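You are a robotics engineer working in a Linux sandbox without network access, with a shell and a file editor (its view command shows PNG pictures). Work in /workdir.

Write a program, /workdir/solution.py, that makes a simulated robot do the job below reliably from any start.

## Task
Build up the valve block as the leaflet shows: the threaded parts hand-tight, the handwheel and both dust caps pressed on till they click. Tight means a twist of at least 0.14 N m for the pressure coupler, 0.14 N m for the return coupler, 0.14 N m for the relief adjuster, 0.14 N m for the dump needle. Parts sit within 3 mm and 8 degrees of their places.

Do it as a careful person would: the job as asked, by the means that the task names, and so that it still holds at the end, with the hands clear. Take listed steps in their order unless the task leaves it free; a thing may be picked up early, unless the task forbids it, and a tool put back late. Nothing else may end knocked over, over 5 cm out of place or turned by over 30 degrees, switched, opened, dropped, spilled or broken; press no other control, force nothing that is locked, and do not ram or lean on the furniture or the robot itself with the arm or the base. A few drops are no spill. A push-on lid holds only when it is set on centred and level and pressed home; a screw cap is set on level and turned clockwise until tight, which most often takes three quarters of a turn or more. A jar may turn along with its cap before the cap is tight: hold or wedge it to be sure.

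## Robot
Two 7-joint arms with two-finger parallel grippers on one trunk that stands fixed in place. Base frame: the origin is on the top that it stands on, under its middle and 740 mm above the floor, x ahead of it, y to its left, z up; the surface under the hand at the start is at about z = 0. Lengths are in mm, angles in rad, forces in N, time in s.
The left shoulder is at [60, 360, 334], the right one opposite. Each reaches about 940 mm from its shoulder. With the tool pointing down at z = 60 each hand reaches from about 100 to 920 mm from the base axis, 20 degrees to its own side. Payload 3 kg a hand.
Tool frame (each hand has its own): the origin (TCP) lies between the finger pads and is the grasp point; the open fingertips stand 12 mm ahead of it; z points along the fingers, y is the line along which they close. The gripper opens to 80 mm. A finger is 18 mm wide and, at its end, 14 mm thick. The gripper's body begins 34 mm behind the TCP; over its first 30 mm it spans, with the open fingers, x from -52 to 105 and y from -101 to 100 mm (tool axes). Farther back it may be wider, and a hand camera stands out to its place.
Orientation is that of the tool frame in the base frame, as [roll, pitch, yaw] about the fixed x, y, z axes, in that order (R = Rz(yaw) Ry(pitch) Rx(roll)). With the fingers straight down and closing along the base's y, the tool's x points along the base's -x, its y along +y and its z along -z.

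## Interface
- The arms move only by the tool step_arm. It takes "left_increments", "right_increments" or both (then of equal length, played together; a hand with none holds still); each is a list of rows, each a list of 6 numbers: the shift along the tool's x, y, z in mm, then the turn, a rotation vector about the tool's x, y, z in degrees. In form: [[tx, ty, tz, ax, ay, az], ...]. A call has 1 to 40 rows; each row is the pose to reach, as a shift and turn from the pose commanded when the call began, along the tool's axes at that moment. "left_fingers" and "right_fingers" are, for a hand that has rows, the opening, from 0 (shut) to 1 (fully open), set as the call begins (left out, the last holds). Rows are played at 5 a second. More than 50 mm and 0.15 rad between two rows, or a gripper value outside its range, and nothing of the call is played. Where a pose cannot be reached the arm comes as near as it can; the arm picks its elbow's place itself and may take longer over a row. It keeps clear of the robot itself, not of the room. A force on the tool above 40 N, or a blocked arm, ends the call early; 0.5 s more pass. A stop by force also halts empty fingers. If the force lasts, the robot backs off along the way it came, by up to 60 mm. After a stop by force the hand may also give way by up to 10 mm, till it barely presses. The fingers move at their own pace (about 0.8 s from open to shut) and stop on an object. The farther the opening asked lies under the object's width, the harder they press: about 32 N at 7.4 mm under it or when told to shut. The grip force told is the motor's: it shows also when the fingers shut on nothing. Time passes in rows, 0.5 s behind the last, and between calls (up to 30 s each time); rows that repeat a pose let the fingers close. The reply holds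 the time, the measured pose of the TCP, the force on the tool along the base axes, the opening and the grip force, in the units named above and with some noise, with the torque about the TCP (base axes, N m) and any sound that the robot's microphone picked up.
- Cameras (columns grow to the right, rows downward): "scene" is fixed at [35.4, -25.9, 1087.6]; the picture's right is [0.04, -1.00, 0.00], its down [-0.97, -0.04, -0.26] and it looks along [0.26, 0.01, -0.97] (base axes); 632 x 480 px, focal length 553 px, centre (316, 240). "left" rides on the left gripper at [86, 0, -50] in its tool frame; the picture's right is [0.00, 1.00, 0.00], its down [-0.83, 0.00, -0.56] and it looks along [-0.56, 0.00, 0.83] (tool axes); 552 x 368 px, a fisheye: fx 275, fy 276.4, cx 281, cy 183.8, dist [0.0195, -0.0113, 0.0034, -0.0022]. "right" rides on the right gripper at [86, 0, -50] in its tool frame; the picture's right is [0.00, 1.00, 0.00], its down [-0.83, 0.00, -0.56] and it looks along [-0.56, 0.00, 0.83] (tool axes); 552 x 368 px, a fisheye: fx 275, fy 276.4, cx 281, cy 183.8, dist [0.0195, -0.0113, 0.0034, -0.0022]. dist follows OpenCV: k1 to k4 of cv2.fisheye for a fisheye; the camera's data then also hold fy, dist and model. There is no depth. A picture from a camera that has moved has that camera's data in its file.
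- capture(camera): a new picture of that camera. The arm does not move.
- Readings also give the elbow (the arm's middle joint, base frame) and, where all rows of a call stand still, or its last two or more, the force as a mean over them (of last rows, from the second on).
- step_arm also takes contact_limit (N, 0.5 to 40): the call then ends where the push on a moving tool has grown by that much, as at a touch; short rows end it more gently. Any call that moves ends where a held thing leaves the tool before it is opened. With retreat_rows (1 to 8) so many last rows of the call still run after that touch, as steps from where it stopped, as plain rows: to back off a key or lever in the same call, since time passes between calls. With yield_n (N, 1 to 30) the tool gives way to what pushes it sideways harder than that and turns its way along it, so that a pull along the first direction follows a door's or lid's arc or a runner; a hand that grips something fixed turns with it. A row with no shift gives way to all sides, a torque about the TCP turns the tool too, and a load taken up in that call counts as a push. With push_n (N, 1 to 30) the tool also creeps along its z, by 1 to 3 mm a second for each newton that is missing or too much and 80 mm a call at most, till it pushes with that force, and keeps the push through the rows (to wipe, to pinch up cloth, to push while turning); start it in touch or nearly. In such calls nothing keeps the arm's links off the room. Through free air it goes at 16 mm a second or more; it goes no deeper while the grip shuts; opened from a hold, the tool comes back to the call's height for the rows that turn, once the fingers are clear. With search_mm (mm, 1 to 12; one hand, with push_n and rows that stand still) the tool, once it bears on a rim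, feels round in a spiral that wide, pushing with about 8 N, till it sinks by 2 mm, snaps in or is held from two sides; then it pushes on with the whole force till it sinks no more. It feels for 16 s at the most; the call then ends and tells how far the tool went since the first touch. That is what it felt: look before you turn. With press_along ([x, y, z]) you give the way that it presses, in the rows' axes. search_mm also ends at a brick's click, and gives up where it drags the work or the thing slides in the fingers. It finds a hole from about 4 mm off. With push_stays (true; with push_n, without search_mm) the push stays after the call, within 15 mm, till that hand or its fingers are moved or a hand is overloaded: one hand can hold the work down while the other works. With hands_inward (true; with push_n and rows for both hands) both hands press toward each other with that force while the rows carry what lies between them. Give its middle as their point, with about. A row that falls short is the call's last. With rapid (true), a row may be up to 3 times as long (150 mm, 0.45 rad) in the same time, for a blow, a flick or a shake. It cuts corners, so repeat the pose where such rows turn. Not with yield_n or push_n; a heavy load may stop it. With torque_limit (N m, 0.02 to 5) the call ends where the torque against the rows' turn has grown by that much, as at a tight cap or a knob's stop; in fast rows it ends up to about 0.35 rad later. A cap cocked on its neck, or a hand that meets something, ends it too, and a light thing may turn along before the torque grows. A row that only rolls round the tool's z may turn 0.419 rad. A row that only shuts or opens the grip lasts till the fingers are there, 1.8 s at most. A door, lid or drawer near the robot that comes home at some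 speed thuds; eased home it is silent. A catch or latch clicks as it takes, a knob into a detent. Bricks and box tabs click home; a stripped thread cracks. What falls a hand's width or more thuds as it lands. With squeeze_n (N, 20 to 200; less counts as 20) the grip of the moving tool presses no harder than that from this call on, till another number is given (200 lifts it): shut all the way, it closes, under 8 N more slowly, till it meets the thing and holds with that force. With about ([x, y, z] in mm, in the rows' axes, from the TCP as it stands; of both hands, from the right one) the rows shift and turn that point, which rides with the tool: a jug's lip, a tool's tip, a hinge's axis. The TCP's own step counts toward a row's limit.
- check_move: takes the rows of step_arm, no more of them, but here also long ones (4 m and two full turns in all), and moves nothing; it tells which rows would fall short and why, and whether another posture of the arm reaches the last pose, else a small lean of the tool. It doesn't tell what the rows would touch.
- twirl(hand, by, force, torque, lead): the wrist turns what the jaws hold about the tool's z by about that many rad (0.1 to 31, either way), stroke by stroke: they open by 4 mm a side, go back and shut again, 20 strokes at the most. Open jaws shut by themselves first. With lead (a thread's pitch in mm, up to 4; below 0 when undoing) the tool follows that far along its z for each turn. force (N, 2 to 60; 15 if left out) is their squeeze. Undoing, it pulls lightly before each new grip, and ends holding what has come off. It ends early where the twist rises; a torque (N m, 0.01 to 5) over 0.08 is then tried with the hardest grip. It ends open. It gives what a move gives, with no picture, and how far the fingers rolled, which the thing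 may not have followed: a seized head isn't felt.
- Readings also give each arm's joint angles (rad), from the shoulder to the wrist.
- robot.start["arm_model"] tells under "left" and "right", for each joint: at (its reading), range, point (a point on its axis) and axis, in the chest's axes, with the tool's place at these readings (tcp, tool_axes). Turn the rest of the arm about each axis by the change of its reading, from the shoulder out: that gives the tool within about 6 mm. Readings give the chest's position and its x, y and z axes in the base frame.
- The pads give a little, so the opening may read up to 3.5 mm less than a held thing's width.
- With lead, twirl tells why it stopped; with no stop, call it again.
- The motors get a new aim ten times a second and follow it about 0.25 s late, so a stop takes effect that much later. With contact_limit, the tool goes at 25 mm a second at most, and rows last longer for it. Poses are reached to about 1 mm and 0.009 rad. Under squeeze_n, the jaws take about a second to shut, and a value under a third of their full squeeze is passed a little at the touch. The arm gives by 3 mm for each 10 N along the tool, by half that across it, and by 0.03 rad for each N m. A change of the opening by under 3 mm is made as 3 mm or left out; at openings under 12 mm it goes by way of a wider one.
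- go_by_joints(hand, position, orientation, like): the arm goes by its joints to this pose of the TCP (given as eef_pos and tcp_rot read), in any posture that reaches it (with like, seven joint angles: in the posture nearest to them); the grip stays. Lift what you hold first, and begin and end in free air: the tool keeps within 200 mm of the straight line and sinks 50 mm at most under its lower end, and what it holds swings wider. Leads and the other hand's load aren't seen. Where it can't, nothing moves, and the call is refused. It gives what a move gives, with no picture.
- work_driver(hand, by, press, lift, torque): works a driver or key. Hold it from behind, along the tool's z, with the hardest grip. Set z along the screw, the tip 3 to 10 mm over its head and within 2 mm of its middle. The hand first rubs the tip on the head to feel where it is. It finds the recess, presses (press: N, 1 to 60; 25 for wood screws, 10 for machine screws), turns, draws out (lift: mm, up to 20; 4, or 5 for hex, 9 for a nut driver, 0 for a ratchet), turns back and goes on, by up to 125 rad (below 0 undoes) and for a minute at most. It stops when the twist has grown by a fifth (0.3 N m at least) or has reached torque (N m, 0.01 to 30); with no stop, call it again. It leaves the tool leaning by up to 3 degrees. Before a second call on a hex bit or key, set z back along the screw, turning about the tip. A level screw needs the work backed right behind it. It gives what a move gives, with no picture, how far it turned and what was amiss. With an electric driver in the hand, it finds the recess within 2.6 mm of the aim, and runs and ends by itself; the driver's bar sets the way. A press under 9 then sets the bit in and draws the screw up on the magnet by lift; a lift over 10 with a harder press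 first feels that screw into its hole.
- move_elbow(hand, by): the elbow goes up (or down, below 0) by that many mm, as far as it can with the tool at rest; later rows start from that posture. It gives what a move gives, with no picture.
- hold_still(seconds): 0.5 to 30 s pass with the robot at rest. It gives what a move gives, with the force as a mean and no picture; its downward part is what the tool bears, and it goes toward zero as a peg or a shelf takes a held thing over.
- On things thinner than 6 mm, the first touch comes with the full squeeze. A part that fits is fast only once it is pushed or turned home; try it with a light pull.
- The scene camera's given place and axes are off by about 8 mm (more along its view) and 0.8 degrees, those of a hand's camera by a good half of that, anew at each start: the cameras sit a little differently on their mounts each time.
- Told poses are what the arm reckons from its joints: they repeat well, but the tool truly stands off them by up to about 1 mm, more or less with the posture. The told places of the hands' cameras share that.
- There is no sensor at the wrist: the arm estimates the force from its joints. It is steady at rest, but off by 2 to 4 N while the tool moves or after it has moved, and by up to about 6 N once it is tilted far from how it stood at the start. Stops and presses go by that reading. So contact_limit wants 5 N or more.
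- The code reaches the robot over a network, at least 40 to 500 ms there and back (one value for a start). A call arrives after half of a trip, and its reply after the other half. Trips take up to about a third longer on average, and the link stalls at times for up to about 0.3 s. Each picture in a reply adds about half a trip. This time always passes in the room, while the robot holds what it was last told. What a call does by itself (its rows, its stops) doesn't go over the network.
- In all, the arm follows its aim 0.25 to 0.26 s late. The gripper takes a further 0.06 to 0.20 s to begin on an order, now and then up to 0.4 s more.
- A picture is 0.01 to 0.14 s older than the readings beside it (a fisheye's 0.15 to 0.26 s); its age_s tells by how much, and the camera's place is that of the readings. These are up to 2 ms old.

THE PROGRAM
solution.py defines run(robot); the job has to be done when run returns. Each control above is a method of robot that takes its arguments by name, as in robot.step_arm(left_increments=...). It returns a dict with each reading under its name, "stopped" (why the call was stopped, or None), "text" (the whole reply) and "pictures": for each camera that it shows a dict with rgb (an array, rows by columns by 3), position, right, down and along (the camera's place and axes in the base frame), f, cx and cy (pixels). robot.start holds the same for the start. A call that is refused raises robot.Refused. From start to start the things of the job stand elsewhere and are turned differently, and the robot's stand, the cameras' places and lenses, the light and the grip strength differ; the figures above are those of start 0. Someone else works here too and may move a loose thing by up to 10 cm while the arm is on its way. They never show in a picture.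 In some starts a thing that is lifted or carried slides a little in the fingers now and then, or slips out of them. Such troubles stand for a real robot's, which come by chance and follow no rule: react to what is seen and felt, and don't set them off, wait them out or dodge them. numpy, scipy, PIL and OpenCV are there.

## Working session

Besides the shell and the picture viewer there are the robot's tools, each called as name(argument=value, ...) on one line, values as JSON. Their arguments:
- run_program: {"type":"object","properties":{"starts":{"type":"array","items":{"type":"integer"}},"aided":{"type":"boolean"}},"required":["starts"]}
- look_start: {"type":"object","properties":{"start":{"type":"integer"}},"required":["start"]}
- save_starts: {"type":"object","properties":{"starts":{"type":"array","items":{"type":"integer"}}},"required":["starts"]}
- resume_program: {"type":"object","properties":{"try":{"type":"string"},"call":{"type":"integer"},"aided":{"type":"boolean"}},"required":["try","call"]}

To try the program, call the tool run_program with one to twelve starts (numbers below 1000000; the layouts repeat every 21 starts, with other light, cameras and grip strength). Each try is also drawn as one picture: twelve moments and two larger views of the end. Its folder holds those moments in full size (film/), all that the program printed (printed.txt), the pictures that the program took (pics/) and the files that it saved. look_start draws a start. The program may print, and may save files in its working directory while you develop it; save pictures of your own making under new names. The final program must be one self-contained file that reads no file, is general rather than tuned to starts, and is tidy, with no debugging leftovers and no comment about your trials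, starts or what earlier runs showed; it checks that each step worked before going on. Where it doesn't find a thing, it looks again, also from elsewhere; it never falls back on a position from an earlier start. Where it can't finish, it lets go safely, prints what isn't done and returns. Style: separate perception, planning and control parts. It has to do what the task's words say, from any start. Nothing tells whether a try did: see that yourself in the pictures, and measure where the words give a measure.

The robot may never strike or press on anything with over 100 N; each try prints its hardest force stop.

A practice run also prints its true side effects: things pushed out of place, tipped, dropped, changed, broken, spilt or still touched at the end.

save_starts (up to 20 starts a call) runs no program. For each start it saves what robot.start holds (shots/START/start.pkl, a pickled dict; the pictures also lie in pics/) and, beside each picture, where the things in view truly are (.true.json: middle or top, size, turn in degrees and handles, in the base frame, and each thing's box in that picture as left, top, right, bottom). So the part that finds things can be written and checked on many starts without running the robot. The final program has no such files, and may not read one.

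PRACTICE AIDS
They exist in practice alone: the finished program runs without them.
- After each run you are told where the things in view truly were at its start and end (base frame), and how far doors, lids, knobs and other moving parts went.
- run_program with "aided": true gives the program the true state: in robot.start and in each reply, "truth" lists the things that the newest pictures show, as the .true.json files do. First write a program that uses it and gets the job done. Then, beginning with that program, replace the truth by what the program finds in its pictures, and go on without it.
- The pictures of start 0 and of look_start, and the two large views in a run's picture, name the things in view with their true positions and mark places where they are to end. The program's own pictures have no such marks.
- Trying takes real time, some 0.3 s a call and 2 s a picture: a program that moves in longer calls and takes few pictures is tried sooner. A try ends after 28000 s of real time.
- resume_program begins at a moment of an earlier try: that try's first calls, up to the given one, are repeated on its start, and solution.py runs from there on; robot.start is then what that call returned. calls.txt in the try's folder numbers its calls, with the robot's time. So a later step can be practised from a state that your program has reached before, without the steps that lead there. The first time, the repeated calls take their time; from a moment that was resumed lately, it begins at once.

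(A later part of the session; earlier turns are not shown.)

View /workdir/v/a.png

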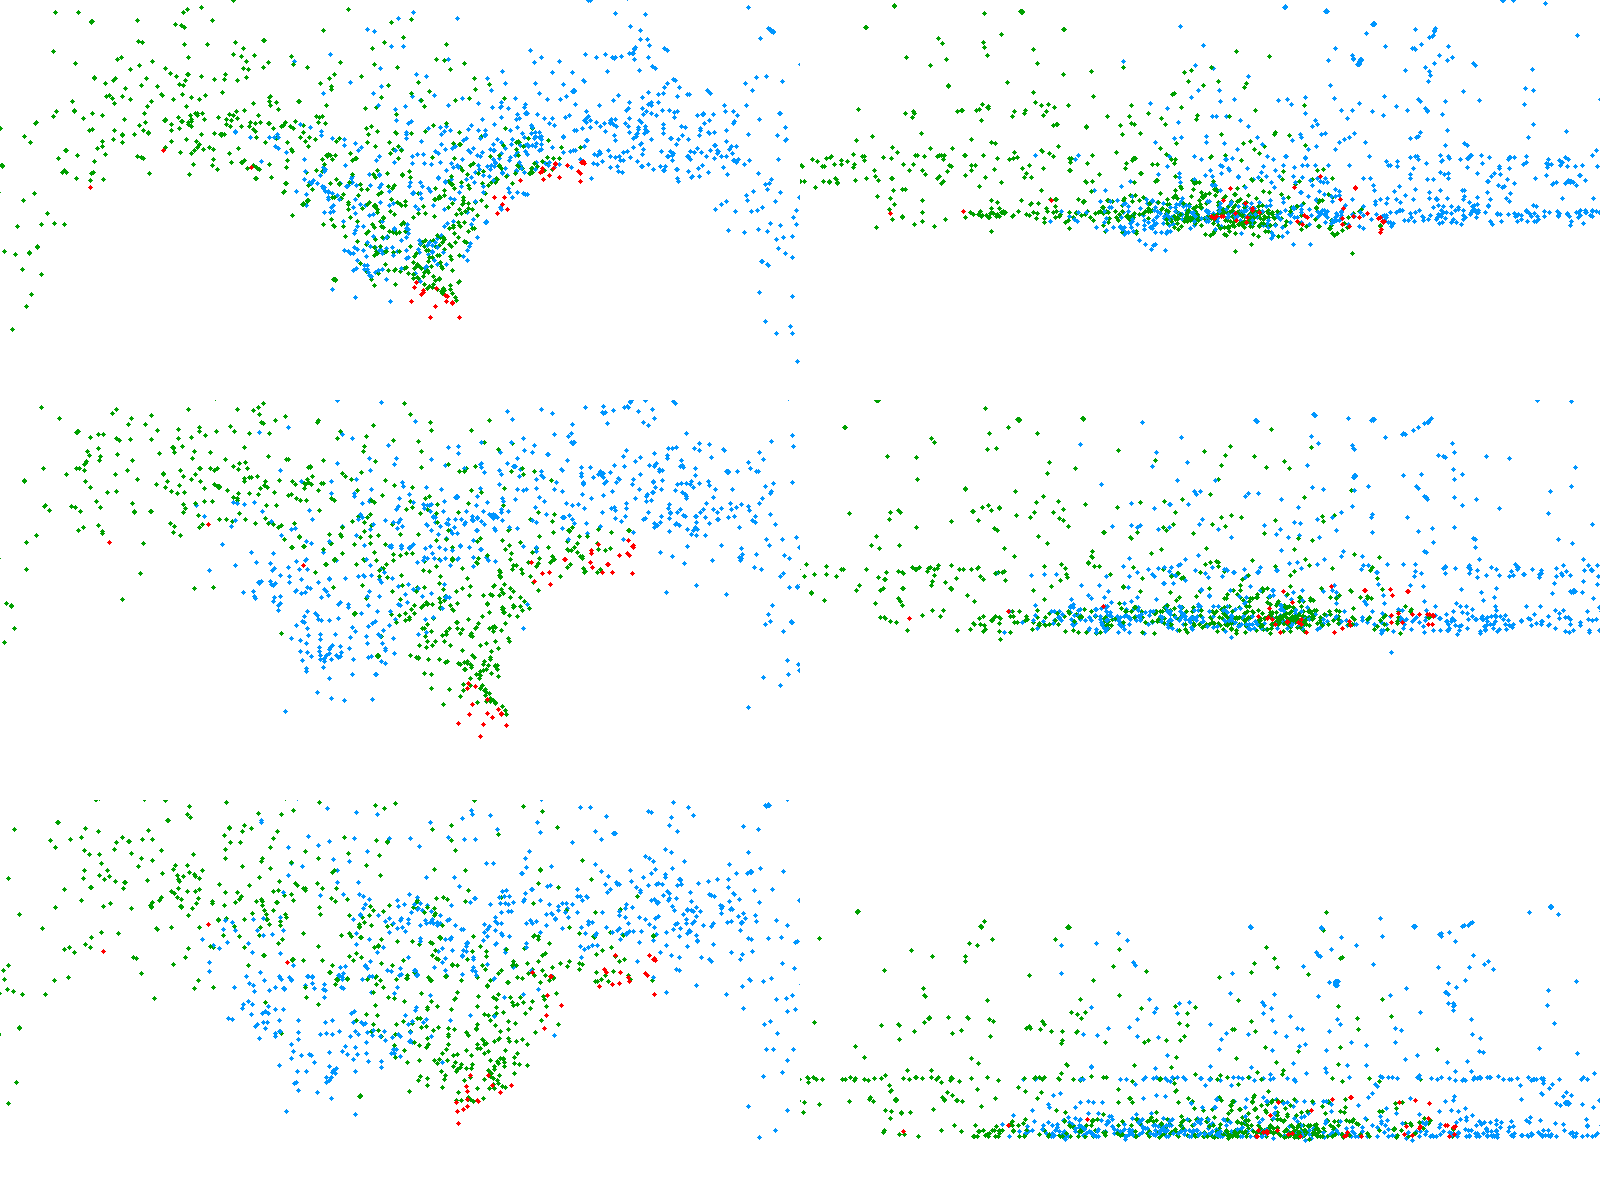

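```bash
cd /workdir && for f in e6 e7; do echo "--- $f"; cat dev/$f.py; done; for r in 007_start0 008_start0; do echo "== $r"; cut -c1-230 runs/$r/printed.txt | head -70; done; ls runs/015_start29/pics | head -5; du -sh runs/015_start29/pics; df -h . | tail -1
```

```text
--- e6
def run(robot):
    g=Rig(robot)
    T=robot.start['truth']
    lf=[x for x in T if x['name']=='leaflet'][0]
    b=[x for x in T if 'board' in x['name']][0]; bc=np.array(b['centre'][:2])+[0,235 if 'coup' in b['name'] else -235]
    fixed=[box(level(*bc),(-55,-70,0),(55,70,60)),box(level(*bc),(-70,-115,0),(70,115,10)),box(level(*bc),(-13,-92,0),(13,92,33)),box(level(bc[0],bc[1]+235),(-55,-85,0),(55,85,20)),box(level(bc[0],bc[1]-235),(-62,-75,0),(62,75,24))]
    F=level(*lf['centre'][:2],0,lf['yaw']+90)@Pose(np.array([-96.,0,0]),turn('y',27))
    fixed.append(box(F,(0,-212,0),(120,212,300)))
    g.travel('left',PARK,g.space('left',fixed,80))
    h='right'; log=[]
    pts=[(159,-421,17),(300,-20,100),(126,-464,17),(16,-504,15),(350,-300,200),(184,-352,15),(169,-287,30),(200,-200,200),(77,35,36),(57,-85,15),(21,-98,15),(400,-500,30),(198,366,28),(176,256,28),(146,-213,15),(50,-580,42),(240,-440,17),(135,-211,36),(132,214,28),(207,-369,30),(300,-20,100),(111,-199,42),(134,-496,17),(228,-323,44)]
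    g.fingers(h,50)
    for p in pts:
        sp=g.space(h,fixed,50)
        Y=[(y,pt) for y in range(-180,180,15) for pt in (-25,-15,0,15,30,45)]
        poses=[Pose(np.array(p,float),turn('z',y)@turn('y',pt)@DOWN) for y,pt in Y]
        op=g.options(h,sp,poses,[-55*t.z for t in poses],[abs(pt)/30 for y,pt in Y])
        if not op: print(p,'no option'); continue
        _,_,i,q2,q=op[0]; G=poses[i]
        path=sp.route(g.q(h),q2,15)
        print(p,Y[i],q2,'cl',sp.clearance(np.array([q2,q])),'path',None if path is None else len(path))
        if path is None: continue
        a=g.q(h); todo=[]
        for b in path:
            n=int(np.ceil(np.abs(b-a).max()/1.6)); todo+=list(np.linspace(a,b,n+1)[1:]); a=b
        fails=0
        while todo and fails<4:
            qq=todo[0]; a=g.q(h); Tq=g.chain[h].tool(qq); Q=np.linspace(a,qq,30); tp=g.chain[h].frames(Q)[0][:,7]; t0=g.now['clock']
            info=f"dq {np.abs(qq-a).max():.2f} cl {sp.clearance(Q).min():.0f} room {g.chain[h].room(Q).min():.2f} sink {min(tp[0,2],tp[-1,2])-tp[:,2].min():.0f} dev {np.linalg.norm(tp-np.linspace(tp[0],tp[-1],30),axis=1).max():.0f}"
            try:
                g.call('go_by_joints',hand=h,position=Tq.p.tolist(),orientation=Rotation.from_matrix(Tq.R).as_euler('xyz').tolist(),like=qq.tolist()); g.aim[h]=Tq
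                e=np.abs(g.q(h)-qq).max(); dt=g.now['clock']-t0
                if e>0.05 or g.now['stopped'] or dt>1.3+2.2*np.abs(qq-a).max(): print('   ok',info,f"dt {dt:.1f} err {e:.2f}",g.now['stopped'])
                log.append((a,qq,g.q(h),dt)); todo.pop(0)
            except robot.Refused as e:
                print('   REFUSED',info,a,qq); fails+=1; log.append((a,qq,None,0)); todo.insert(0,(a+qq)/2)
        if todo: continue
        g.glide(h,G,12); e=g.pose(h).p-G.p
        if np.abs(e).max()>1.5 or g.now['stopped'] or g.extra(): g.say(h,'   at')
        print('    dq from plan',np.abs(g.q(h)-q).max().round(2),'cl',sp.clearance([g.q(h)]))
        g.glide(h,G.shifted(-55*G.z),12)
    pickle.dump(log,open('log.pkl','wb'))
--- e7
import re
def run(robot):
    g=Rig(robot)
    fixed=[box(level(290,220),(-70,-115,0),(70,115,60)),box(level(290,-15),(-62,-75,0),(62,75,24)),box(level(593,297),(-100,-215,0),(100,215,270))]
    g.travel('left',PARK,g.space('left',fixed,80))
    h='right'; log=[]; rng=np.random.default_rng(1)
    g.fingers(h,40); S=g.chain[h].shoulder
    ft=foot_solids(S)
    n=0
    while n<44:
        sp=g.space(h,fixed,40)
        mast=n>=32
        az=rng.uniform(-120,110) if not mast else rng.uniform(-100,60); out=turn('z',az)[:,0]; z=rng.choice([20,30,50,90])
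        R=turn('z',az+rng.uniform(-180,180))@turn('y',rng.choice([-25,-15,0,15,30,45]))@DOWN
        c0=np.array([S[0],S[1],z]) if not mast else np.array([8,0,z])
        pp=c0+out*np.arange(60,330,3)[:,None]
        cen=pp[:,None]+sp.tool_spheres[:,:3]@R.T
        d=(distance_to(g.fixed,cen)-sp.tool_spheres[:,3]).min(1)
        if not (d>60).any(): continue
        G=Pose(pp[np.flatnonzero(d>60)[0]],R)
        op=g.options(h,sp,[G],[-out*50*0],[0],per=30)
        op=[o for o in op if g.chain[h].solve((G.p-out*55)[None],R[None],[o[4]],10,0)[1][0]]
        if not op: continue
        n+=1
        try: g.travel(h,op[0][4],sp,G)
        except (Trouble,robot.Refused) as e: print('travel',e); continue
        g.glide(h,G.shifted(-out*70),5,hold=2,contact_limit=8)
        m=re.search(r'\(row (\d+): ([^;]*);',g.now['text']); why=m.group(2) if m else str(g.now['stopped'])
        B=g.pose(h); qb=g.q(h); g.aim[h]=B
        g.glide(h,G,15)
        back=None; qj=None
        for k in range(0,40,4):
            try:
                g.call('go_by_joints',hand=h,position=(B.p+out*k).tolist(),orientation=Rotation.from_matrix(B.R).as_euler('xyz').tolist(),like=qb.tolist()); back=k; g.call('hold_still',seconds=0.5); qj=g.q(h); g.aim[h]=g.pose(h); g.glide(h,G,15); break
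            except robot.Refused: pass
        print(n,round(az),z,why,round((G.p-B.p)@out,1),back,qb)
        log.append((mast,why,qb,back,qj,B.p,B.R,out))
        pickle.dump(log,open('log.pkl','wb'))
== 007_start0
move left [330 200 260] err [-0.1 -0.2  0.6] 0.04 None t 2.5 real 1.16 J [0.354, -0.675, 0.197, 2.882, 0.154, 0.932, 0.417] F [-0.8, -0.6, 1.0] 80.0
move right [ 330 -150  260] err [-0.2  0.1  0.3] 0.27 None t 4.3 real 0.81 J [0.309, -0.586, 0.374, 2.801, 0.253, 0.909, 0.466] F [0.9, 0.3, -0.6] 80.0
move right [310 -50 260] err [0.  0.4 0. ] 0.44 None t 7.5 real 1.42 J [1.794, -0.925, -1.079, 3.007, 0.731, -0.07, -1.681] F [2.7, 1.1, 1.0] 80.0
move left [330 150 260] err [-0.5  0.8 -0.3] 0.42 None t 11.8 real 1.4 J [0.709, -0.557, -0.049, 2.813, -0.037, 0.883, -0.89] F [-0.4, -1.1, 1.1] 80.0
move left [330 150 260] err [0.  0.6 0.1] 0.51 None t 18.3 real 2.07 J [0.188, -0.611, 0.492, 2.791, 0.342, 0.941, 1.614] F [0.6, -2.3, 1.1] 80.0
move right [ 330 -150  260] err [-0.2  0.1  1. ] 0.28 None t 22.7 real 1.14 J [0.216, -0.607, 0.466, 2.794, 0.326, 0.932, 0.412] F [0.1, 0.9, -1.3] 80.0
move left [330 300 300] err [-1.8 -0.2 -0.9] 0.48 None t 25.1 real 1.02 J [0.271, -0.904, -0.054, 2.915, -0.04, 1.124, 0.255] F [0.1, -0.1, 0.1] 80.0
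move right [ 200 -120  200] err [-0.2 -0.4 -0.2] 0.31 None t 29.1 real 1.81 J [0.206, -0.899, 0.805, 3.032, 1.096, 1.143, -2.14] F [1.7, 0.3, 0.3] 80.0
move right [230 -20 160] err [-0.2  0.3 -0.1] 0.26 None t 31.9 real 0.67 J [-0.108, -0.218, 1.141, 2.656, 0.719, 0.862, -2.515] F [1.0, 0.2, -1.2] 80.0
move right [  60 -100  160] err [48.  23.2  1.1] 19.69 None t 35.6 real 0.98 J [0.328, -1.426, 1.367, 3.033, 1.567, 1.492, -1.67] F [1.3, 0.4, -1.1] 80.0
== 008_start0
pick check poppet (15, 0) [ 0.09  0.04  0.03  2.83 -0.    0.28  0.39] [ 0.11  0.25  0.01  2.79 -0.02  0.1   0.41]
   5.3 pre left [423.9 314.3  92.5] off [-0.1  0.3 -0.5] F [0.1, -0.3, 0.8] M [0.0, 0.1, 0.01] w 80.0 0.1 {}
   6.3 settled left [424.1 313.8  92.9] off [ 0.1 -0.2 -0.1] F [0.2, -0.6, 0.9] M [0.03, 0.1, 0.03] w 80.0 0.0 {'left_mean force': [0.26, -0.53, 0.92], 'right_mean force': [1.28, 0.51, -1.81]}
   9.2 at left [423.8 314.1  38.1] off [-0.2  0.1  0.1] F [-0.1, -0.2, 1.0] M [0.03, 0.03, 0.0] w 32.1 0.1 {}
[0.12 0.25 0.01 2.79 0.01 0.1  0.38]
  10.2 settled left [423.7 314.1  37.9] off [-0.3  0.1 -0.1] F [0.0, -0.4, 0.6] M [0.05, 0.01, -0.03] w 32.1 0.1 {'left_mean force': [-0.05, -0.44, 0.7], 'right_mean force': [1.31, 0.53, -1.79]}
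  12.1 shut left [423.7 314.2  37.9] off [-0.3  0.2 -0.1] F [0.1, -0.4, 0.7] M [0.07, 0.02, -0.02] w 6.1 32.0 {'left_mean force': [-0.04, -0.41, 0.71], 'right_mean force': [1.3, 0.52, -1.77]}
  14.7 lifted left [423.3 314.3  92.7] off [-0.7  0.3 -0.3] F [0.3, -1.0, -0.6] M [0.05, 0.18, -0.05] w 6.1 32.3 {'left_mean force': [0.38, -0.99, -0.71], 'right_mean force': [1.26, 0.54, -1.8]}
  19.0 over left [317.8 -43.9 106. ] off [-0.2  0.1  0. ] F [0.1, -1.3, 0.0] M [0.15, 0.03, -0.04] w 6.3 32.8 {'left_mean force': [0.08, -1.28, -0.06], 'right_mean force': [1.6, -0.19, -1.53]}
  21.2 in left [318.1 -44.3  74.7] off [ 0.1 -0.3 -0.3] F [-0.8, -0.3, 0.9] M [0.06, 0.09, 0.06] w 6.5 31.9 {}
  22.6 open left [318.1 -44.2  74.7] off [ 0.1 -0.2 -0.3] F [-0.8, -0.4, 1.3] M [0.05, 0.11, 0.03] w 20.4 0.1 {'left_mean force': [-0.84, -0.43, 1.26], 'right_mean force': [1.61, -0.25, -1.52]}
   truth [([318.0, -44.0, 51.0], 0, -15.0), ([437.0, 181.0, 21.0], 0, 113.0)]
pick check poppet (30, 0) [ 0.22  0.14  0.2   2.67 -0.09  0.34  1.03] [ 0.3   0.32  0.1   2.63 -0.18  0.19  1.1 ]
  28.4 pre left [437.5 181.2  93.1] off [0.5 0.2 0.1] F [0.0, -0.7, 0.8] M [0.01, 0.05, 0.13] w 80.0 0.1 {}
  29.4 settled left [437.5 181.2  93. ] off [0.5 0.2 0. ] F [0.0, -0.8, 0.7] M [0.02, 0.05, 0.12] w 80.0 0.0 {'left_mean force': [-0.01, -0.78, 0.71], 'right_mean force': [0.76, 1.22, -1.24]}
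  32.2 at left [436.8 181.4  37.9] off [-0.2  0.4 -0.1] F [0.3, -0.5, 0.7] M [0.08, 0.06, -0.01] w 32.5 0.0 {}
[ 0.3   0.33  0.1   2.63 -0.19  0.18  1.11]
  33.3 settled left [436.7 181.4  38.1] off [-0.3  0.4  0.1] F [0.3, -0.5, 0.7] M [0.07, 0.07, -0.01] w 32.5 0.0 {'left_mean force': [0.36, -0.55, 0.67], 'right_mean force': [0.82, 1.27, -1.19]}
  35.2 shut left [436.7 181.4  38. ] off [-0.3  0.4  0. ] F [0.4, -0.6, 0.7] M [0.1, 0.06, -0.02] w 6.5 32.2 {'left_mean force': [0.35, -0.54, 0.7], 'right_mean force': [0.87, 1.28, -1.21]}
  37.8 lifted left [436.5 181.3  92.6] off [-0.5  0.3 -0.4] F [-0.1, -1.5, 0.0] M [0.06, 0.05, -0.03] w 6.5 32.1 {'left_mean force': [-0.13, -1.53, -0.01], 'right_mean force': [0.86, 1.28, -1.23]}
  41.6 over left [ 317.9 -116.3  106. ] off [-0.1 -0.3  0. ] F [-0.4, -0.8, 1.6] M [0.15, -0.02, 0.09] w 6.5 31.8 {'left_mean force': [-0.26, -0.78, 1.68], 'right_mean force': [1.07, 0.55, -0.62]}
  43.9 in left [ 317.8 -116.    75.2] off [-0.2  0.   0.2] F [-0.1, -0.5, 1.2] M [0.12, 0.17, 0.1] w 6.5 32.1 {}
  45.6 open left [ 317.8 -116.    75. ] off [-0.2  0.   0. ] F [-0.3, -0.6, 1.3] M [0.14, 0.16, 0.09] w 20.4 0.1 {'left_mean force': [-0.31, -0.59, 1.32], 'right_mean force': [1.07, 0.56, -0.65]}
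   truth [([318.0, -44.0, 51.0], 0, -15.0), ([318.0, -116.0, 51.0], 0, 84.0)]
pick relief poppet (-180, 0) [ 0.65  0.32  0.6   2.46  2.72 -0.45  1.61] [ 0.87  0.44  0.4   2.45  2.59 -0.32  1.76]
  55.3 pre left [190.4  75.4  93.1] off [ 0.4 -0.6  0.1] F [0.2, -0.5, 0.0] M [0.18, 0.15, 0.01] w 79.8 0.0 {}
  56.4 settled left [189.9  75.5  93. ] off [-0.1 -0.5  0. ] F [-0.3, -0.6, 0.1] M [0.19, 0.08, -0.06] w 79.8 0.1 {'left_mean force': [-0.35, -0.62, 0.06], 'right_mean force': [1.27, 0.24, -1.21]}
  59.4 at left [190.  76.  38.] off [0. 0. 0.] F [-0.3, -0.6, 1.0] M [0.1, 0.06, 0.1] w 35.2 0.0 {}
[ 0.83  0.45  0.45  2.46  2.53 -0.33  1.83]
  60.5 settled left [190.1  76.1  38.3] off [0.1 0.1 0.3] F [-0.3, -0.6, 0.8] M [0.09, 0.07, 0.11] w 35.2 0.1 {'left_mean force': [-0.27, -0.51, 0.91], 'right_mean force': [1.24, 0.29, -1.23]}
  62.3 shut left [190.1  76.1  38.3] off [0.1 0.1 0.3] F [-0.4, -0.4, 1.0] M [0.08, 0.07, 0.11] w 8.2 32.9 {'left_mean force': [-0.28, -0.46, 0.96], 'right_mean force': [1.25, 0.3, -1.22]}
  65.0 lifted left [189.8  76.   92.9] off [-0.2  0.  -0.1] F [0.3, 0.0, -0.5] M [-0.05, 0.17, -0.09] w 8.2 32.4 {'left_mean force': [0.23, -0.04, -0.6], 'right_mean force': [1.25, 0.28, -1.2]}
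Traceback (most recent call last):
  File "solution.py", line 374, in run
    try: job(g,robot)
         ~~~^^^^^^^^^
  File "solution.py", line 412, in job
    pick(x,h); G=bring(x,h,ports[port]); g.glide(h,G.shifted(-deep*UP),4,contact_limit=6); g.say(h,'in'); leave(x,h,ports[port]-[0,0,x['h']])
                 ~~~~~^^^^^^^^^^^^^^^^^
  File "solution.py", line 404, in bring
    g.travel(h,q2,sp,poses[i].shifted(20*UP)); G=poses[i].shifted(-12*UP)
    ~~~~~~~~^^^^^^^^^^^^^^^^^^^^^^^^^^^^^^^^^
  File "solution.py", line 341, in travel
    s.call('go_by_joints',hand=h,position=T.p.tolist(),orientation=Rotation.from_matrix(T.R).as_euler('xyz').tolist(),like=q.tolist())
    ~~~~~~^^^^^^^^^^^^^^^^^^^^^^^^^^^^^^^^^^^^^^^^^^^^^^^^^^^^^^^^^^^^^^^^^^^^^^^^^^^^^^^^^^^^^^^^^^^^^^^^^^^^^^^^^^^^^^^^^^^^^^^^^^^^
  File "solution.py", line 324, in call
    s.now=getattr(s.robot,name)(**k); return s.now
          ~~~~~~~~~~~~~~~~~~~~~^^^^^
Refused: it found no way there; nothing moved
000_left.json
000_left.png
000_right.json
000_right.png
000_scene.json
20M	runs/015_start29/pics
/dev/vda        252G  2.9G   79G   4% /
```

```bash
cd /workdir && for r in 011_start0 012_start0; do echo "== $r"; sed -n '/^def job/,$p' runs/$r/solution.py | cut -c1-260 | tail -32; done; echo; cut -c1-250 runs/012_start0/printed.txt | tail -48
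```

```text
== 011_start0
        poses=[Pose(x['p']+UP*max(GH[x['name']],2+12*np.cos(np.radians(pt))+9*abs(np.sin(np.radians(pt)))),turn('z',y)@turn('y',pt)@DOWN) for y,pt in Y]
        _,_,i,q2,q=g.options(h,sp,poses,[-55*t.z for t in poses],[abs(pt)/15 for y,pt in Y])[0]
        G=poses[i]; print('pick',x['name'],Y[i],q2,q)
        g.fingers(h,80); g.travel(h,q2,g.space(h,solids(),80),G.shifted(-55*G.z)); g.say(h,'pre'); g.snap(h,'pre '+x['name']); g.say(h,'settled')
        g.fingers(h,w); g.glide(h,G,12); g.say(h,'at'); print(g.q(h)); g.snap(h,'at '+x['name']); g.say(h,'settled')
        g.fingers(h,0,hold=3); g.say(h,'shut'); g.glide(h,G.shifted(-55*G.z),12); g.snap(h,'held '+x['name']); g.say(h,'lifted')
        x['in']=G.inverse()@level(*x['p']); x['pitch']=Y[i][1]; x['gz']=G.p[2]-x['p'][2]
    def bring(x,h,foot,yaws=range(-180,180,15)):
        held=np.c_[x['in'].apply(np.linspace((0,0,x['r']*.8),(0,0,x['h']-x['r']*.8),3)),np.full(3,x['r'])]
        sp=g.space(h,solids(x),2*x['r'],held)
        poses=[Pose(foot+UP*(x['gz']+12),turn('z',y)@turn('y',x['pitch'])@DOWN) for y in yaws]
        _,_,i,q2,q=g.options(h,sp,poses,[20*UP for t in poses],[abs(y)/90 for y in yaws])[0]
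        g.travel(h,q2,sp,poses[i].shifted(20*UP)); G=poses[i].shifted(-12*UP)
        g.glide(h,G.shifted(8*UP),8); g.snap(h,'over '+x['name']); g.say(h,'over'); return G
    def leave(x,h,p):
        g.fingers(h,max(g.now[h+'_width']+14,18),hold=2); g.say(h,'open'); g.glide(h,g.aim[h].shifted(-60*g.aim[h].z),12); x['p']=np.array(p)
        print('   truth',[ (t['centre'],t['tilt'],t['yaw']) for t in g.snap(h,'left '+x['name'])['truth'] if t['name']==x['name']])
    N=lambda n:[x for x in P if x['name']==n]
    for x,port,h,deep in ((N('check poppet')[0],'P','left',23),(N('check poppet')[1],'T','left',23),(N('relief poppet')[0],'R','right',23),
                     (N('check spring')[0],'P','left',13),(N('check spring')[1],'T','left',13),(N('relief spring')[0],'R','right',13)):
        pick(x,h,(0,-15,15,30)); 
        if x['pitch']: spot=np.array([450,-520,0.]); G=bring(x,h,spot); g.glide(h,G.shifted(-2*UP),3,contact_limit=5); g.say(h,'down'); leave(x,h,spot); pick(x,'right'); h='right'
        G=bring(x,h,ports[port]); g.glide(h,G.shifted(-deep*UP),4,contact_limit=6); g.say(h,'in'); leave(x,h,ports[port]-[0,0,x['h']])
    for x,port,h in ((N('pressure coupler')[0],'P','right'),(N('return coupler')[0],'T','right'),(N('relief adjuster')[0],'R','right'),(N('dump needle')[0],'D','right')):
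        if x['name']=='relief adjuster':
            pick(x,h,(-15,15,30)); spot=np.array([450,-520,0.]); G=bring(x,h,spot); g.glide(h,G.shifted(-2*UP),3,contact_limit=5); g.say(h,'down'); leave(x,h,spot)
        pick(x,h); G=bring(x,h,ports[port],range(-45,46,15)); g.glide(h,G.shifted(-25*UP),3,contact_limit=7); g.say(h,'in'); g.snap(h,'in '+x['name']); g.say(h,'settled')
        for k in range(3):
            g.call('twirl',hand=h,by=12,force=25,torque=0.25,lead=1.5); g.say(h,'twirl'); g.aim[h]=g.pose(h)
            print('   truth',[ (t['centre'],t['tilt'],t['yaw']) for t in g.snap(h,'tw '+x['name'])['truth'] if t['name']==x['name']])
            if 'tight' in g.now['text'] or 'twist' in g.now['text']: break
        leave(x,h,ports[port]-[0,0,12])
== 012_start0
        x['in']=G.inverse()@level(*x['p']); x['pitch']=Y[i][1]
    def bring(x,h,foot,yaws=range(-180,180,15)):
        held=np.c_[x['in'].apply(np.linspace((0,0,x['r']*.8),(0,0,x['h']-x['r']*.8),3)),np.full(3,x['r'])]
        sp=g.space(h,solids(x['name']),2*x['r'],held)
        poses=[Pose(foot+UP*(x['g']+20),turn('z',y)@turn('y',x['pitch'])@DOWN) for y in yaws]
        _,_,i,q2,q=g.options(h,sp,poses,[20*UP for t in poses],[abs(y)/90 for y in yaws])[0]
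        g.travel(h,q2,sp,poses[i].shifted(20*UP)); G=poses[i].shifted(-20*UP)
        g.glide(h,G.shifted(14*UP),8); g.snap(h,'over '+x['name']); g.say(h,'over'); return G
    def leave(x,h,p):
        g.fingers(h,max(g.now[h+'_width']+10,18),hold=2); g.glide(h,g.aim[h].shifted(-60*g.aim[h].z),12); x['p']=np.array(p); truth(h,'left',x['name'])
    h='right'
    # needle by its collar, single strokes
    G=Pose(np.array([262,-116,90.]),turn('z',35)@DOWN); g.glide(h,G.shifted(55*UP),width=26); g.glide(h,G,8,contact_limit=8); g.say(h,'needle'); g.snap(h,'needle')
    for k in range(4):
        g.call('twirl',hand=h,by=1.3,force=25,torque=0.22,lead=1.5); g.say(h,'twirl'); print(g.now[h+'_tcp_rot']); g.aim[h]=g.pose(h); truth(h,'tw','dump needle')
        if g.now['stopped']: break
        g.glide(h,Pose(np.r_[G.p[:2],g.aim[h].p[2]],G.R))
    leave(P['dump needle'],h,(262,-116,42))
    x=P['pressure coupler']; pick(x,h); G=bring(x,h,np.array([318,-44,60.]),[45,30,60]); g.glide(h,G.shifted(-25*UP),3,contact_limit=7); g.say(h,'in'); g.snap(h,'in')
    for k,by in enumerate((1.6,2,2.5,3,3,3,3,3,3,3,3,3)):
        g.call('twirl',hand=h,by=by,force=25,torque=0.22,lead=1.5); g.say(h,f'twirl {by}'); print(g.now[h+'_tcp_rot']); g.aim[h]=g.pose(h); truth(h,'tw',x['name'])
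        if g.now['stopped']: break
        g.glide(h,Pose(np.r_[G.p[:2],g.aim[h].p[2]],G.R))
    leave(x,h,(318,-44,50))
    for n,h,top,ys in (('dump handwheel','left',(262,-116,98.),(-15,0,15)),('pressure dust cap','right',(318,-44,116.),(-15,0,15)),('return dust cap','right',(318,-116,106.),(-15,0,15))):
        x=P[n]; pick(x,h,(0,15,-15,30)); G=bring(x,h,np.array(top),ys)
        g.glide(h,G.shifted(-25*UP),3,contact_limit=5); g.say(h,'touch'); truth(h,'touch',n)
        for f in (10,16,22,28):
            g.glide(h,g.aim[h],hold=9,push_n=f,press_along=(g.aim[h].R.T@-UP).tolist()); g.say(h,f'push {f}')
            if 'click' in g.now['text']: print(g.now['text']); break
        leave(x,h,np.array(top)-[0,0,12])
    g.snap(h,'end'); print(g.shots[-1]['truth'])

   truth [([411.0, -107.0, 15.0], 90, -89.0)]
 879.1 twirl 3 right [318.  -44.   89.9] off [0. 0. 0.] F [-0.2, -0.1, -2.3] M [-0.09, 0.18, 0.03] w 0.0 25.5 {'stopped': 'the jaws are shut, and hold nothing', 'fingers rolled': 0.0, 'strokes': 0}
[-3.141, 0.005, -2.62]
   truth [([411.0, -107.0, 15.0], 90, -89.0)]
 883.0 twirl 3 right [318.2 -43.9  89.8] off [ 0.2  0.1 -0.1] F [0.3, 1.0, -2.0] M [-0.23, 0.21, 0.07] w 0.0 24.9 {'stopped': 'the jaws are shut, and hold nothing', 'fingers rolled': 0.0, 'strokes': 0}
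[-3.138, -0.007, -2.62]
   truth [([411.0, -107.0, 15.0], 90, -89.0)]
 887.0 twirl 3 right [318.1 -44.1  89.8] off [ 0.1 -0.1  0. ] F [0.8, 1.2, -3.1] M [-0.24, 0.27, 0.09] w 0.0 25.4 {'stopped': 'the jaws are shut, and hold nothing', 'fingers rolled': 0.0, 'strokes': 0}
[-3.141, 0.005, -2.62]
   truth [([411.0, -107.0, 15.0], 90, -89.0)]
 891.0 twirl 3 right [318.2 -44.1  89.8] off [ 0.2 -0.1  0. ] F [1.1, -0.4, -2.1] M [-0.12, 0.33, 0.06] w 0.0 25.3 {'stopped': 'the jaws are shut, and hold nothing', 'fingers rolled': 0.0, 'strokes': 0}
[3.136, -0.004, -2.611]
   truth [([411.0, -107.0, 15.0], 90, -89.0)]
   truth [([411.0, -107.0, 15.0], 90, -89.0)]
pick dump handwheel (-15, 30) [-0.67  0.12  0.86  2.85 -0.17  0.75  0.1 ] [-0.53  0.31  0.61  2.87 -0.47  0.59  0.31]
 911.5 shut left [269.7 310.6  15.5] off [0. 0. 0.] F [0.6, 0.6, 0.9] M [0.11, 0.23, -0.16] w 38.5 32.2 {}
 913.1 lifted left [295.7 303.8  62.2] off [ 0.14 -0.08 -0.43] F [-0.5, -0.1, -0.7] M [0.26, 0.12, -0.16] w 38.5 32.0 {}
 921.3 over left [ 262.5 -116.3  127.3] off [ 0.5 -0.3  0.3] F [0.1, 0.6, 0.4] M [0.08, 0.11, -0.14] w 38.5 31.9 {}
 924.0 touch left [ 262.3 -116.1  103.1] off [0. 0. 0.] F [1.3, 0.4, 0.9] M [0.14, 0.22, -0.15] w 38.5 31.6 {'stopped': "stopped in row 10 (left hand): the force on the tool changed by as much as was asked; the commanded pose now lies on the row's li
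   truth [([262.0, -116.0, 96.0], 0, -106.0)]
 927.7 push 10 left [ 262.7 -116.5  103. ] off [0. 0. 0.] F [1.2, 0.2, 8.6] M [0.15, 0.17, -0.13] w 38.5 31.4 {}
 930.2 push 16 left [ 263.  -116.7  102.9] off [0. 0. 0.] F [0.2, 2.2, 14.8] M [0.15, 0.21, -0.14] w 38.5 32.2 {}
 932.8 push 22 left [ 262.8 -116.4  101.7] off [0. 0. 0.] F [-1.3, 6.7, 21.2] M [0.27, 0.2, -0.06] w 38.7 31.7 {'heard': 'snap'}
 935.4 push 28 left [ 262.9 -116.4  101.5] off [0. 0. 0.] F [-2.3, 8.4, 27.8] M [0.26, 0.19, -0.13] w 38.5 32.5 {}
   truth [([262.0, -116.0, 95.0], 0, -106.0)]
pick pressure dust cap (15, 30) [-0.57 -0.69  1.68  2.95  1.16  1.17 -0.36] [-0.71 -0.75  2.    2.94  1.43  1.13 -0.46]
 956.1 shut right [ 145.6 -212.5   15.1] off [-0.4  0.1 -1. ] F [0.4, -0.7, -0.4] M [-0.24, 0.3, -0.17] w 29.2 32.6 {}
 957.7 lifted right [ 172.2 -206.    61.6] off [-0.36 -0.12 -1.03] F [-0.1, -1.3, -2.5] M [-0.01, 0.24, -0.02] w 29.2 32.2 {}
 965.8 over right [318.  -43.7 145. ] off [0.  0.3 0. ] F [-0.2, 1.8, -0.8] M [-0.11, 0.15, 0.01] w 29.2 32.3 {}
 969.1 touch right [318.1 -43.8 105.6] off [ 0.1  0.2 -0.4] F [-0.3, -1.1, -1.2] M [0.06, 0.12, -0.2] w 29.2 32.0 {}
   truth [([318.0, -44.0, 100.0], 0, 107.0)]
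 972.8 push 10 right [318.9 -43.9  80.7] off [0. 0. 0.] F [-1.5, -0.9, 11.5] M [-0.12, 0.2, -0.1] w 29.2 31.7 {}
 975.3 push 16 right [319.2 -43.6  80.6] off [0. 0. 0.] F [-0.7, -1.6, 15.4] M [-0.13, 0.26, -0.07] w 29.2 31.7 {}
 977.9 push 22 right [319.4 -43.5  80.4] off [0. 0. 0.] F [-1.5, -2.5, 21.8] M [-0.18, 0.28, -0.06] w 29.2 31.9 {}
 980.4 push 28 right [320.1 -43.4  80. ] off [0. 0. 0.] F [-3.4, -1.5, 27.5] M [-0.12, 0.09, -0.08] w 29.2 32.1 {}
   truth [([320.0, -43.0, 75.0], 0, 107.0)]
pick return dust cap (-30, 0) [-1.26 -0.61  1.86  2.73  1.25  0.61 -0.  ] [-1.46 -0.75  2.12  2.64  1.51  0.62 -0.17]
 995.2 shut right [ 400.3 -244.    18.9] off [ 0.3  0.  -0.1] F [0.5, -0.2, 0.5] M [-0.11, 0.1, 0.13] w 24.1 32.7 {}
 996.8 lifted right [ 399.5 -244.    73.4] off [-0.5  0.  -0.6] F [0.5, 0.4, -2.2] M [-0.03, 0.24, 0.04] w 24.1 31.4 {}
1002.7 over right [ 318.3 -116.   139.2] off [0.3 0.  0.2] F [0.4, 1.3, -1.0] M [-0.17, 0.25, -0.03] w 24.1 32.0 {}
1005.7 touch right [ 317.8 -116.1  107.3] off [0. 0. 0.] F [-1.1, -0.1, -4.5] M [-0.09, 0.25, 0.03] w 24.1 31.8 {'stopped': "stopped in row 12 (right hand): the force on the tool changed by as much as was asked; the commanded pose now lies on the row
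   truth [([318.0, -116.0, 100.0], 0, -125.0)]
1009.5 push 10 right [ 317.9 -116.1  107.1] off [0. 0. 0.] F [-5.6, -2.9, 10.8] M [-0.02, 0.24, 0.05] w 24.1 32.2 {}
1012.0 push 16 right [ 317.9 -116.1  107. ] off [0. 0. 0.] F [-6.6, -3.3, 14.8] M [-0.03, 0.29, -0.03] w 24.1 31.9 {}
1014.6 push 22 right [ 318.  -116.1  106.8] off [0. 0. 0.] F [-9.4, -5.1, 23.3] M [-0.1, 0.28, 0.04] w 24.1 31.9 {}
1017.1 push 28 right [ 318.4 -116.1  106.3] off [0. 0. 0.] F [-10.6, -5.9, 27.0] M [-0.14, 0.25, 0.04] w 24.1 31.7 {}
   truth [([318.0, -116.0, 100.0], 0, -126.0)]
[{'name': 'check poppet', 'centre': [318.0, -44.0, 51.0], 'size': [14.0, 14.0, 42.0], 'yaw': -16.0, 'tilt': 0, 'foot_top_z': [30.0, 72.0]}, {'name': 'check spring', 'centre': [318.0, -44.0, 58.0], 'size': [14.0, 14.0, 32.0], 'yaw': 78.0, 'tilt': 0, '
```

```bash
cd /workdir && grep -A1 -E " (in|twirl) " runs/011_start0/printed.txt | tail -52 | sed -E "s/off \[[^]]*\]//; s/'(left|right)_mean force': \[[^]]*\],? ?//g; s/stopped in row ([0-9]+).*was asked;[^}]*/CONTACT \1/" | cut -c1-250 | grep -v '^--'; head -24 runs/012_start0/printed.txt | sed -E "s/off \[[^]]*\]//" | cut -c1-250
```

```text
  77.2 open right [261.8 -44.3  74.6]  F [2.2, 0.2, -0.6] M [-0.14, 0.22, 0.1] w 22.2 0.1 {}
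 106.1 in left [317.9 -44.1  75.2]  F [0.1, -0.6, 0.5] M [0.06, 0.0, 0.06] w 12.8 32.1 {}
 107.8 open left [317.9 -44.1  75.2]  F [0.1, -0.7, 0.6] M [0.05, -0.01, 0.08] w 26.7 0.0 {}
 135.9 in left [ 318.4 -116.    75.2]  F [-0.4, -0.8, 0.1] M [0.04, -0.09, -0.07] w 12.8 32.4 {}
 137.3 open left [ 318.4 -115.9   75.2]  F [-0.4, -0.7, 0.1] M [0.04, -0.11, -0.08] w 26.7 0.0 {}
 167.8 down right [ 449.8 -519.7   27.5]  F [0.3, -0.7, -0.9] M [-0.09, 0.13, -0.02] w 15.8 32.1 {'stopped': "CONTACT 4}
 169.2 open right [ 449.8 -519.7   27.4]  F [0.3, -0.8, -1.1] M [-0.1, 0.14, -0.01] w 29.8 0.1 {}
 192.7 in right [262.5 -43.9  74.5]  F [-0.1, -0.2, -0.1] M [0.12, 0.01, 0.05] w 15.8 32.2 {}
 194.1 open right [262.5 -43.9  74.6]  F [0.0, -0.1, -0.1] M [0.11, 0.01, 0.04] w 29.8 0.1 {}
 220.6 in right [317.8 -44.1  87.1]  F [1.8, 0.5, -0.4] M [-0.28, 0.32, -0.13] w 0.0 22.0 {}
 221.7 settled right [317.8 -44.2  87.1]  F [2.0, 0.3, -0.3] M [-0.26, 0.34, -0.13] w 0.0 22.4 {}
 223.8 twirl right [317.8 -44.2  87.1]  F [1.8, 0.3, -0.3] M [-0.27, 0.33, -0.12] w 0.0 21.4 {'stopped': 'the jaws are shut, and hold nothing', 'fingers rolled': 0.0, 'strokes': 0}
   truth [([331.0, -433.0, 33.0], 0, -161.0)]
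 227.1 twirl right [317.8 -44.2  87.1]  F [1.9, 0.4, -0.4] M [-0.28, 0.33, -0.13] w 0.0 22.3 {'stopped': 'the jaws are shut, and hold nothing', 'fingers rolled': 0.0, 'strokes': 0}
   truth [([331.0, -433.0, 33.0], 0, -161.0)]
 230.3 twirl right [317.8 -44.2  87.1]  F [1.9, 0.2, -0.4] M [-0.25, 0.33, -0.13] w 0.0 22.1 {'stopped': 'the jaws are shut, and hold nothing', 'fingers rolled': 0.0, 'strokes': 0}
   truth [([331.0, -433.0, 33.0], 0, -161.0)]
 256.2 in right [ 318.3 -116.1  104.1]  F [2.1, -0.9, -1.3] M [0.03, 0.33, 0.06] w 23.1 31.8 {'stopped': "CONTACT 6}
 257.3 settled right [ 318.3 -116.1  104.1]  F [2.4, -0.9, -1.8] M [0.05, 0.33, 0.06] w 23.1 31.9 {}
 307.4 twirl right [ 317.4 -116.1  101.2]  F [0.6, 0.0, 0.4] M [-0.02, 0.13, 0.16] w 36.3 0.0 {'fingers rolled': 12.008, 'strokes': 5}
   truth [([318.0, -116.0, 82.0], 0, -92.0)]
 359.8 twirl right [ 317.6 -116.2   97.7]  F [0.0, -0.4, -0.5] M [0.02, 0.12, 0.09] w 37.4 0.1 {'fingers rolled': 12.008, 'strokes': 6}
   truth [([318.0, -116.0, 79.0], 0, -59.0)]
 386.7 twirl right [ 317.6 -116.2   97.3]  F [2.5, 0.6, -0.5] M [-0.24, 0.16, -0.02] w 36.3 0.0 {'stopped': 'the twist at the wrist rose to the torque asked for', 'fingers rolled': 2.531, 'strokes': 4}
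   truth [([318.0, -116.0, 78.0], 0, -124.0)]
 413.2 down right [ 450.4 -520.    34.2]  F [2.6, -0.9, -0.7] M [-0.15, 0.24, -0.14] w 31.3 32.1 {'stopped': "CONTACT 4}
 414.6 open right [ 450.4 -520.    34.1]  F [2.2, -0.9, -0.9] M [-0.16, 0.24, -0.14] w 45.3 0.1 {}
 453.3 in right [261.7 -44.5  89.2]  F [1.7, 0.8, -3.1] M [-0.15, 0.22, 0.03] w 31.0 32.1 {'stopped': "CONTACT 6}
 454.4 settled right [261.7 -44.5  89.2]  F [1.8, 1.0, -3.4] M [-0.14, 0.22, 0.04] w 31.0 32.1 {}
 507.1 twirl right [260.2 -44.6  85.9]  F [0.9, 1.5, 0.3] M [-0.11, 0.37, 0.05] w 48.1 0.0 {'fingers rolled': 12.008, 'strokes': 6}
   truth [([262.0, -44.0, 73.0], 0, 109.0)]
 561.2 twirl right [260.4 -44.4  83.4]  F [0.0, -0.6, -2.2] M [-0.04, -0.08, -0.11] w 48.1 0.1 {'fingers rolled': 12.008, 'strokes': 6}
   truth [([262.0, -44.0, 70.0], 0, 142.0)]
 578.1 twirl right [261.8 -44.4  82.9]  F [0.6, -0.3, -1.9] M [-0.19, 0.17, -0.1] w 48.1 0.0 {'stopped': 'the twist at the wrist rose to the torque asked for', 'fingers rolled': 1.117, 'strokes': 3}
   truth [([262.0, -44.0, 70.0], 0, 81.0)]
 606.1 in right [ 262.  -116.3   91.9]  F [0.7, -0.1, -0.6] M [-0.03, 0.26, 0.12] w 23.2 32.1 {'stopped': "CONTACT 9}
 607.1 settled right [ 262.  -116.3   91.9]  F [0.6, 0.3, -1.4] M [-0.03, 0.24, 0.12] w 23.2 32.0 {}
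 657.6 twirl right [ 261.9 -116.    89.3]  F [0.7, 0.2, -0.5] M [0.17, 0.19, 0.02] w 36.4 0.0 {'fingers rolled': 12.008, 'strokes': 6}
   truth [([262.0, -116.0, 73.0], 0, -179.0)]
 711.3 twirl right [ 261.5 -116.    87.4]  F [1.3, 0.3, -1.0] M [-0.21, 0.08, -0.03] w 37.4 0.1 {'fingers rolled': 12.008, 'strokes': 6}
   truth [([262.0, -116.0, 71.0], 0, -146.0)]
 753.5 twirl right [ 260.4 -114.9   88.3]  F [-0.6, -2.0, 3.4] M [-0.15, 0.09, -0.09] w 15.4 16.5 {'stopped': 'the force on the tool passed its limit at 40 N (the readings are from after the stop); the commanded pose is now the measured one', 'stops 
   truth [([262.0, -116.0, 70.0], 0, 150.0)]
 765.5 needle right [ 261.9 -115.4   89.9]  F [-1.2, 0.6, -0.3] M [-0.11, 0.08, -0.04] w 26.1 0.0 {}
 775.0 twirl right [ 261.8 -116.5   90.1]  F [1.0, 0.9, -1.3] M [-0.13, 0.24, -0.28] w 25.3 0.0 {'fingers rolled': 1.292, 'strokes': 2}
[-3.14, -0.002, 2.459]
   truth [([262.0, -116.0, 70.0], 0, 150.0)]
 786.8 twirl right [ 261.9 -116.7   89.5]  F [0.4, 1.4, -2.2] M [-0.29, 0.05, 0.15] w 25.3 0.1 {'fingers rolled': 1.292, 'strokes': 2}
[3.14, 0.004, 2.445]
   truth [([262.0, -116.0, 70.0], 0, 150.0)]
 798.9 twirl right [ 261.7 -116.4   89.5]  F [0.7, 0.2, -2.4] M [0.01, 0.39, -0.06] w 25.3 0.0 {'fingers rolled': 1.292, 'strokes': 2}
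[-3.14, -0.002, 2.456]
   truth [([262.0, -116.0, 70.0], 0, 150.0)]
 811.6 twirl right [ 261.7 -116.4   89.3]  F [1.0, 1.7, -2.6] M [-0.23, 0.1, -0.04] w 25.3 0.0 {'fingers rolled': 1.292, 'strokes': 2}
[-3.14, 0.0, 2.454]
   truth [([262.0, -116.0, 70.0], 0, 150.0)]
   truth [([262.0, -116.0, 70.0], 0, 150.0)]
pick pressure coupler (-90, 0) [-1.34 -0.9   1.5   2.97  1.37  0.93  0.45] [-1.55 -0.93  1.82  2.91  1.64  0.89  0.31]
 832.3 shut right [ 331.1 -433.3   54. ]  F [0.8, -0.1, -0.8] M [0.06, 0.16, 0.12] w 29.1 32.2 {}
 833.9 lifted right [ 330.4 -433.3  108.8]  F [0.8, 0.3, -4.0] M [-0.15, 0.1, 0.16] w 29.1 31.8 {}
posture differs [-0.55 -0.81  1.54  2.61  1.1   0.95 -0.39] [-0.61 -0.76  1.52  2.63  1.06  0.9  -0.3 ] stopped (right hand): the held thing left the tool; the commanded pose is now the measured one
 840.6 over right [343.3 -74.4 129. ]  F [-0.7, 0.4, -2.0] M [-0.04, -0.06, -0.15] w 0.0 25.3 {}
 843.9 in right [343.4 -74.5  89.6]  F [0.7, 0.6, -2.0] M [-0.07, 0.07, 0.04] w 0.0 25.3 {}
 847.1 twirl 1.6 right [343.4 -74.4  89.7]  F [0.9, 0.6, -1.9] M [-0.08, 0.08, 0.03] w 0.0 25.1 {'stopped': 'the jaws are shut, and hold nothing', 'fingers rolled': 0.0, 'strokes': 0}
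[3.14, 0.007, -2.786]
   truth [([411.0, -107.0, 15.0], 90, -89.0)]
 851.2 twirl 2 right [318.2 -44.7  89.9]  F [0.2, 1.7, -1.2] M [-0.26, 0.08, 0.02] w 0.0 25.2 {'stopped': 'the jaws are shut, and hold nothing', 'fingers rolled': 0.0, 'strokes': 0}
```

```bash
cd /workdir && cat t8.py; python - <<'E'
import pickle
L=pickle.load(open('layouts.pkl','rb'))
print([x['name'] for x in L[17]])
for l in L:
    n=[x['name'] for x in L[l]]
    if len([x for x in n if x not in('leaflet',) and 'board' not in x])!=13: print(l,len(n),n)
if not any(x['name']=='return dust cap' for x in L[17]):
    L[17].append(dict(name='return dust cap',centre=[94.,-476.,12.],size=[27,27,23],yaw=0,tilt=0)); pickle.dump(L,open('layouts.pkl','wb'))
for l in L:
    for x in L[l]:
        if x.get('tilt') and x['name']!='leaflet': print(l,x['name'],x['centre'],x['yaw'],x['tilt'])
E
```

```text
from t7 import *
def prep(l,n):
    rig,bench,plan=setup(l)
    for step in STEPS[:n]:
        c=[i for i in bench.loose if i.kind is step.kind]
        if c: bench.loose.remove(c[0])
        bench.fitted.append(Item(step.kind,bench.seat(step,step.home)))
    return rig,bench,plan
def diag(l,n,flip=False):
    rig,bench,plan=prep(l,n); step=STEPS[n]; item=[i for i in bench.loose if i.kind is step.kind][0]
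    if flip: item.pose=Pose(item.centre,np.eye(3))@level(0,0,0,180)@Pose(-item.centre,np.eye(3))@item.pose
    print('==',l,step,item.centre,'block',bench.places[BLOCK].p,'leaflet',bench.leaflet.p,[(i.kind.name,(i.centre-item.centre).round()) for i in bench.loose if 0<np.linalg.norm(i.centre-item.centre)<110]); out=[]
    for g in grasps(item,bench.floor(item.centre[None])[0]):
        sp=plan.space('left',g.opening,item); G=sp.tool_gaps(np.array([t.p for t in g.tools]),np.array([t.R for t in g.tools]))
        for t,gg in zip(g.tools,G): out.append((gg.min(),gg.argmin(),t,g,sp))
    out.sort(key=lambda a:-a[0]); seen=set()
    for m,k,t,g,sp in out:
        key=(tuple(t.z.round(1)),tuple(t.R[:,0].round(1)))
        if key in seen: continue
        seen.add(key); c=t.apply(sp.tool_spheres[k,:3]); so=sp.solids[int(np.argmin([distance_to([s],c[None])[0] for s in sp.solids]))]
        g1=Grasp(g.part,[t],g.width,g.opening,0)
        print('  ',round(m,1),'sphere',sp.tool_spheres[k].round(),'solid',so.pose.p.round(),np.round(so.half),'z',t.z.round(2),'x',t.R[:,0].round(1),[(r:=plan.picking(h,item,g1)) and round(float(r.cost),1) for h in HANDS])
        if len(seen)>3: break
if __name__=='__main__':
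    diag(1,3); diag(8,7,True); diag(10,2); diag(13,12); diag(17,10)
    print([ (l,[k.name for k in KINDS if sum(i.kind is k for i in true_bench(L[l]).loose)!=sum(s.kind is k for s in STEPS)]) for l in L if len(true_bench(L[l]).loose)!=13])
['check poppet', 'check spring', 'check poppet', 'check spring', 'relief poppet', 'relief spring', 'pressure coupler', 'return coupler', 'relief adjuster', 'dump needle', 'pressure dust cap', 'dump handwheel', 'leaflet', 'poppet board', 'coupler board']
17 15 ['check poppet', 'check spring', 'check poppet', 'check spring', 'relief poppet', 'relief spring', 'pressure coupler', 'return coupler', 'relief adjuster', 'dump needle', 'pressure dust cap', 'dump handwheel', 'leaflet', 'poppet board', 'coupler board']
1 relief spring [195.0, 88.0, 8.0] -108.0 90
8 return coupler [423.0, -101.0, 13.0] 57.0 97
10 relief poppet [459.0, -130.0, 7.0] 127.0 98
10 return coupler [419.0, -186.0, 13.0] 96.0 97
12 pressure coupler [424.0, -207.0, 15.0] 96.0 90
12 relief adjuster [180.0, -165.0, 16.0] -93.0 90
13 check spring [332.0, -122.0, 7.0] 91.0 90
14 relief poppet [177.0, -46.0, 7.0] -84.0 98
15 return coupler [150.0, -190.0, 13.0] -71.0 97
19 relief adjuster [294.0, -314.0, 16.0] -180.0 90
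```

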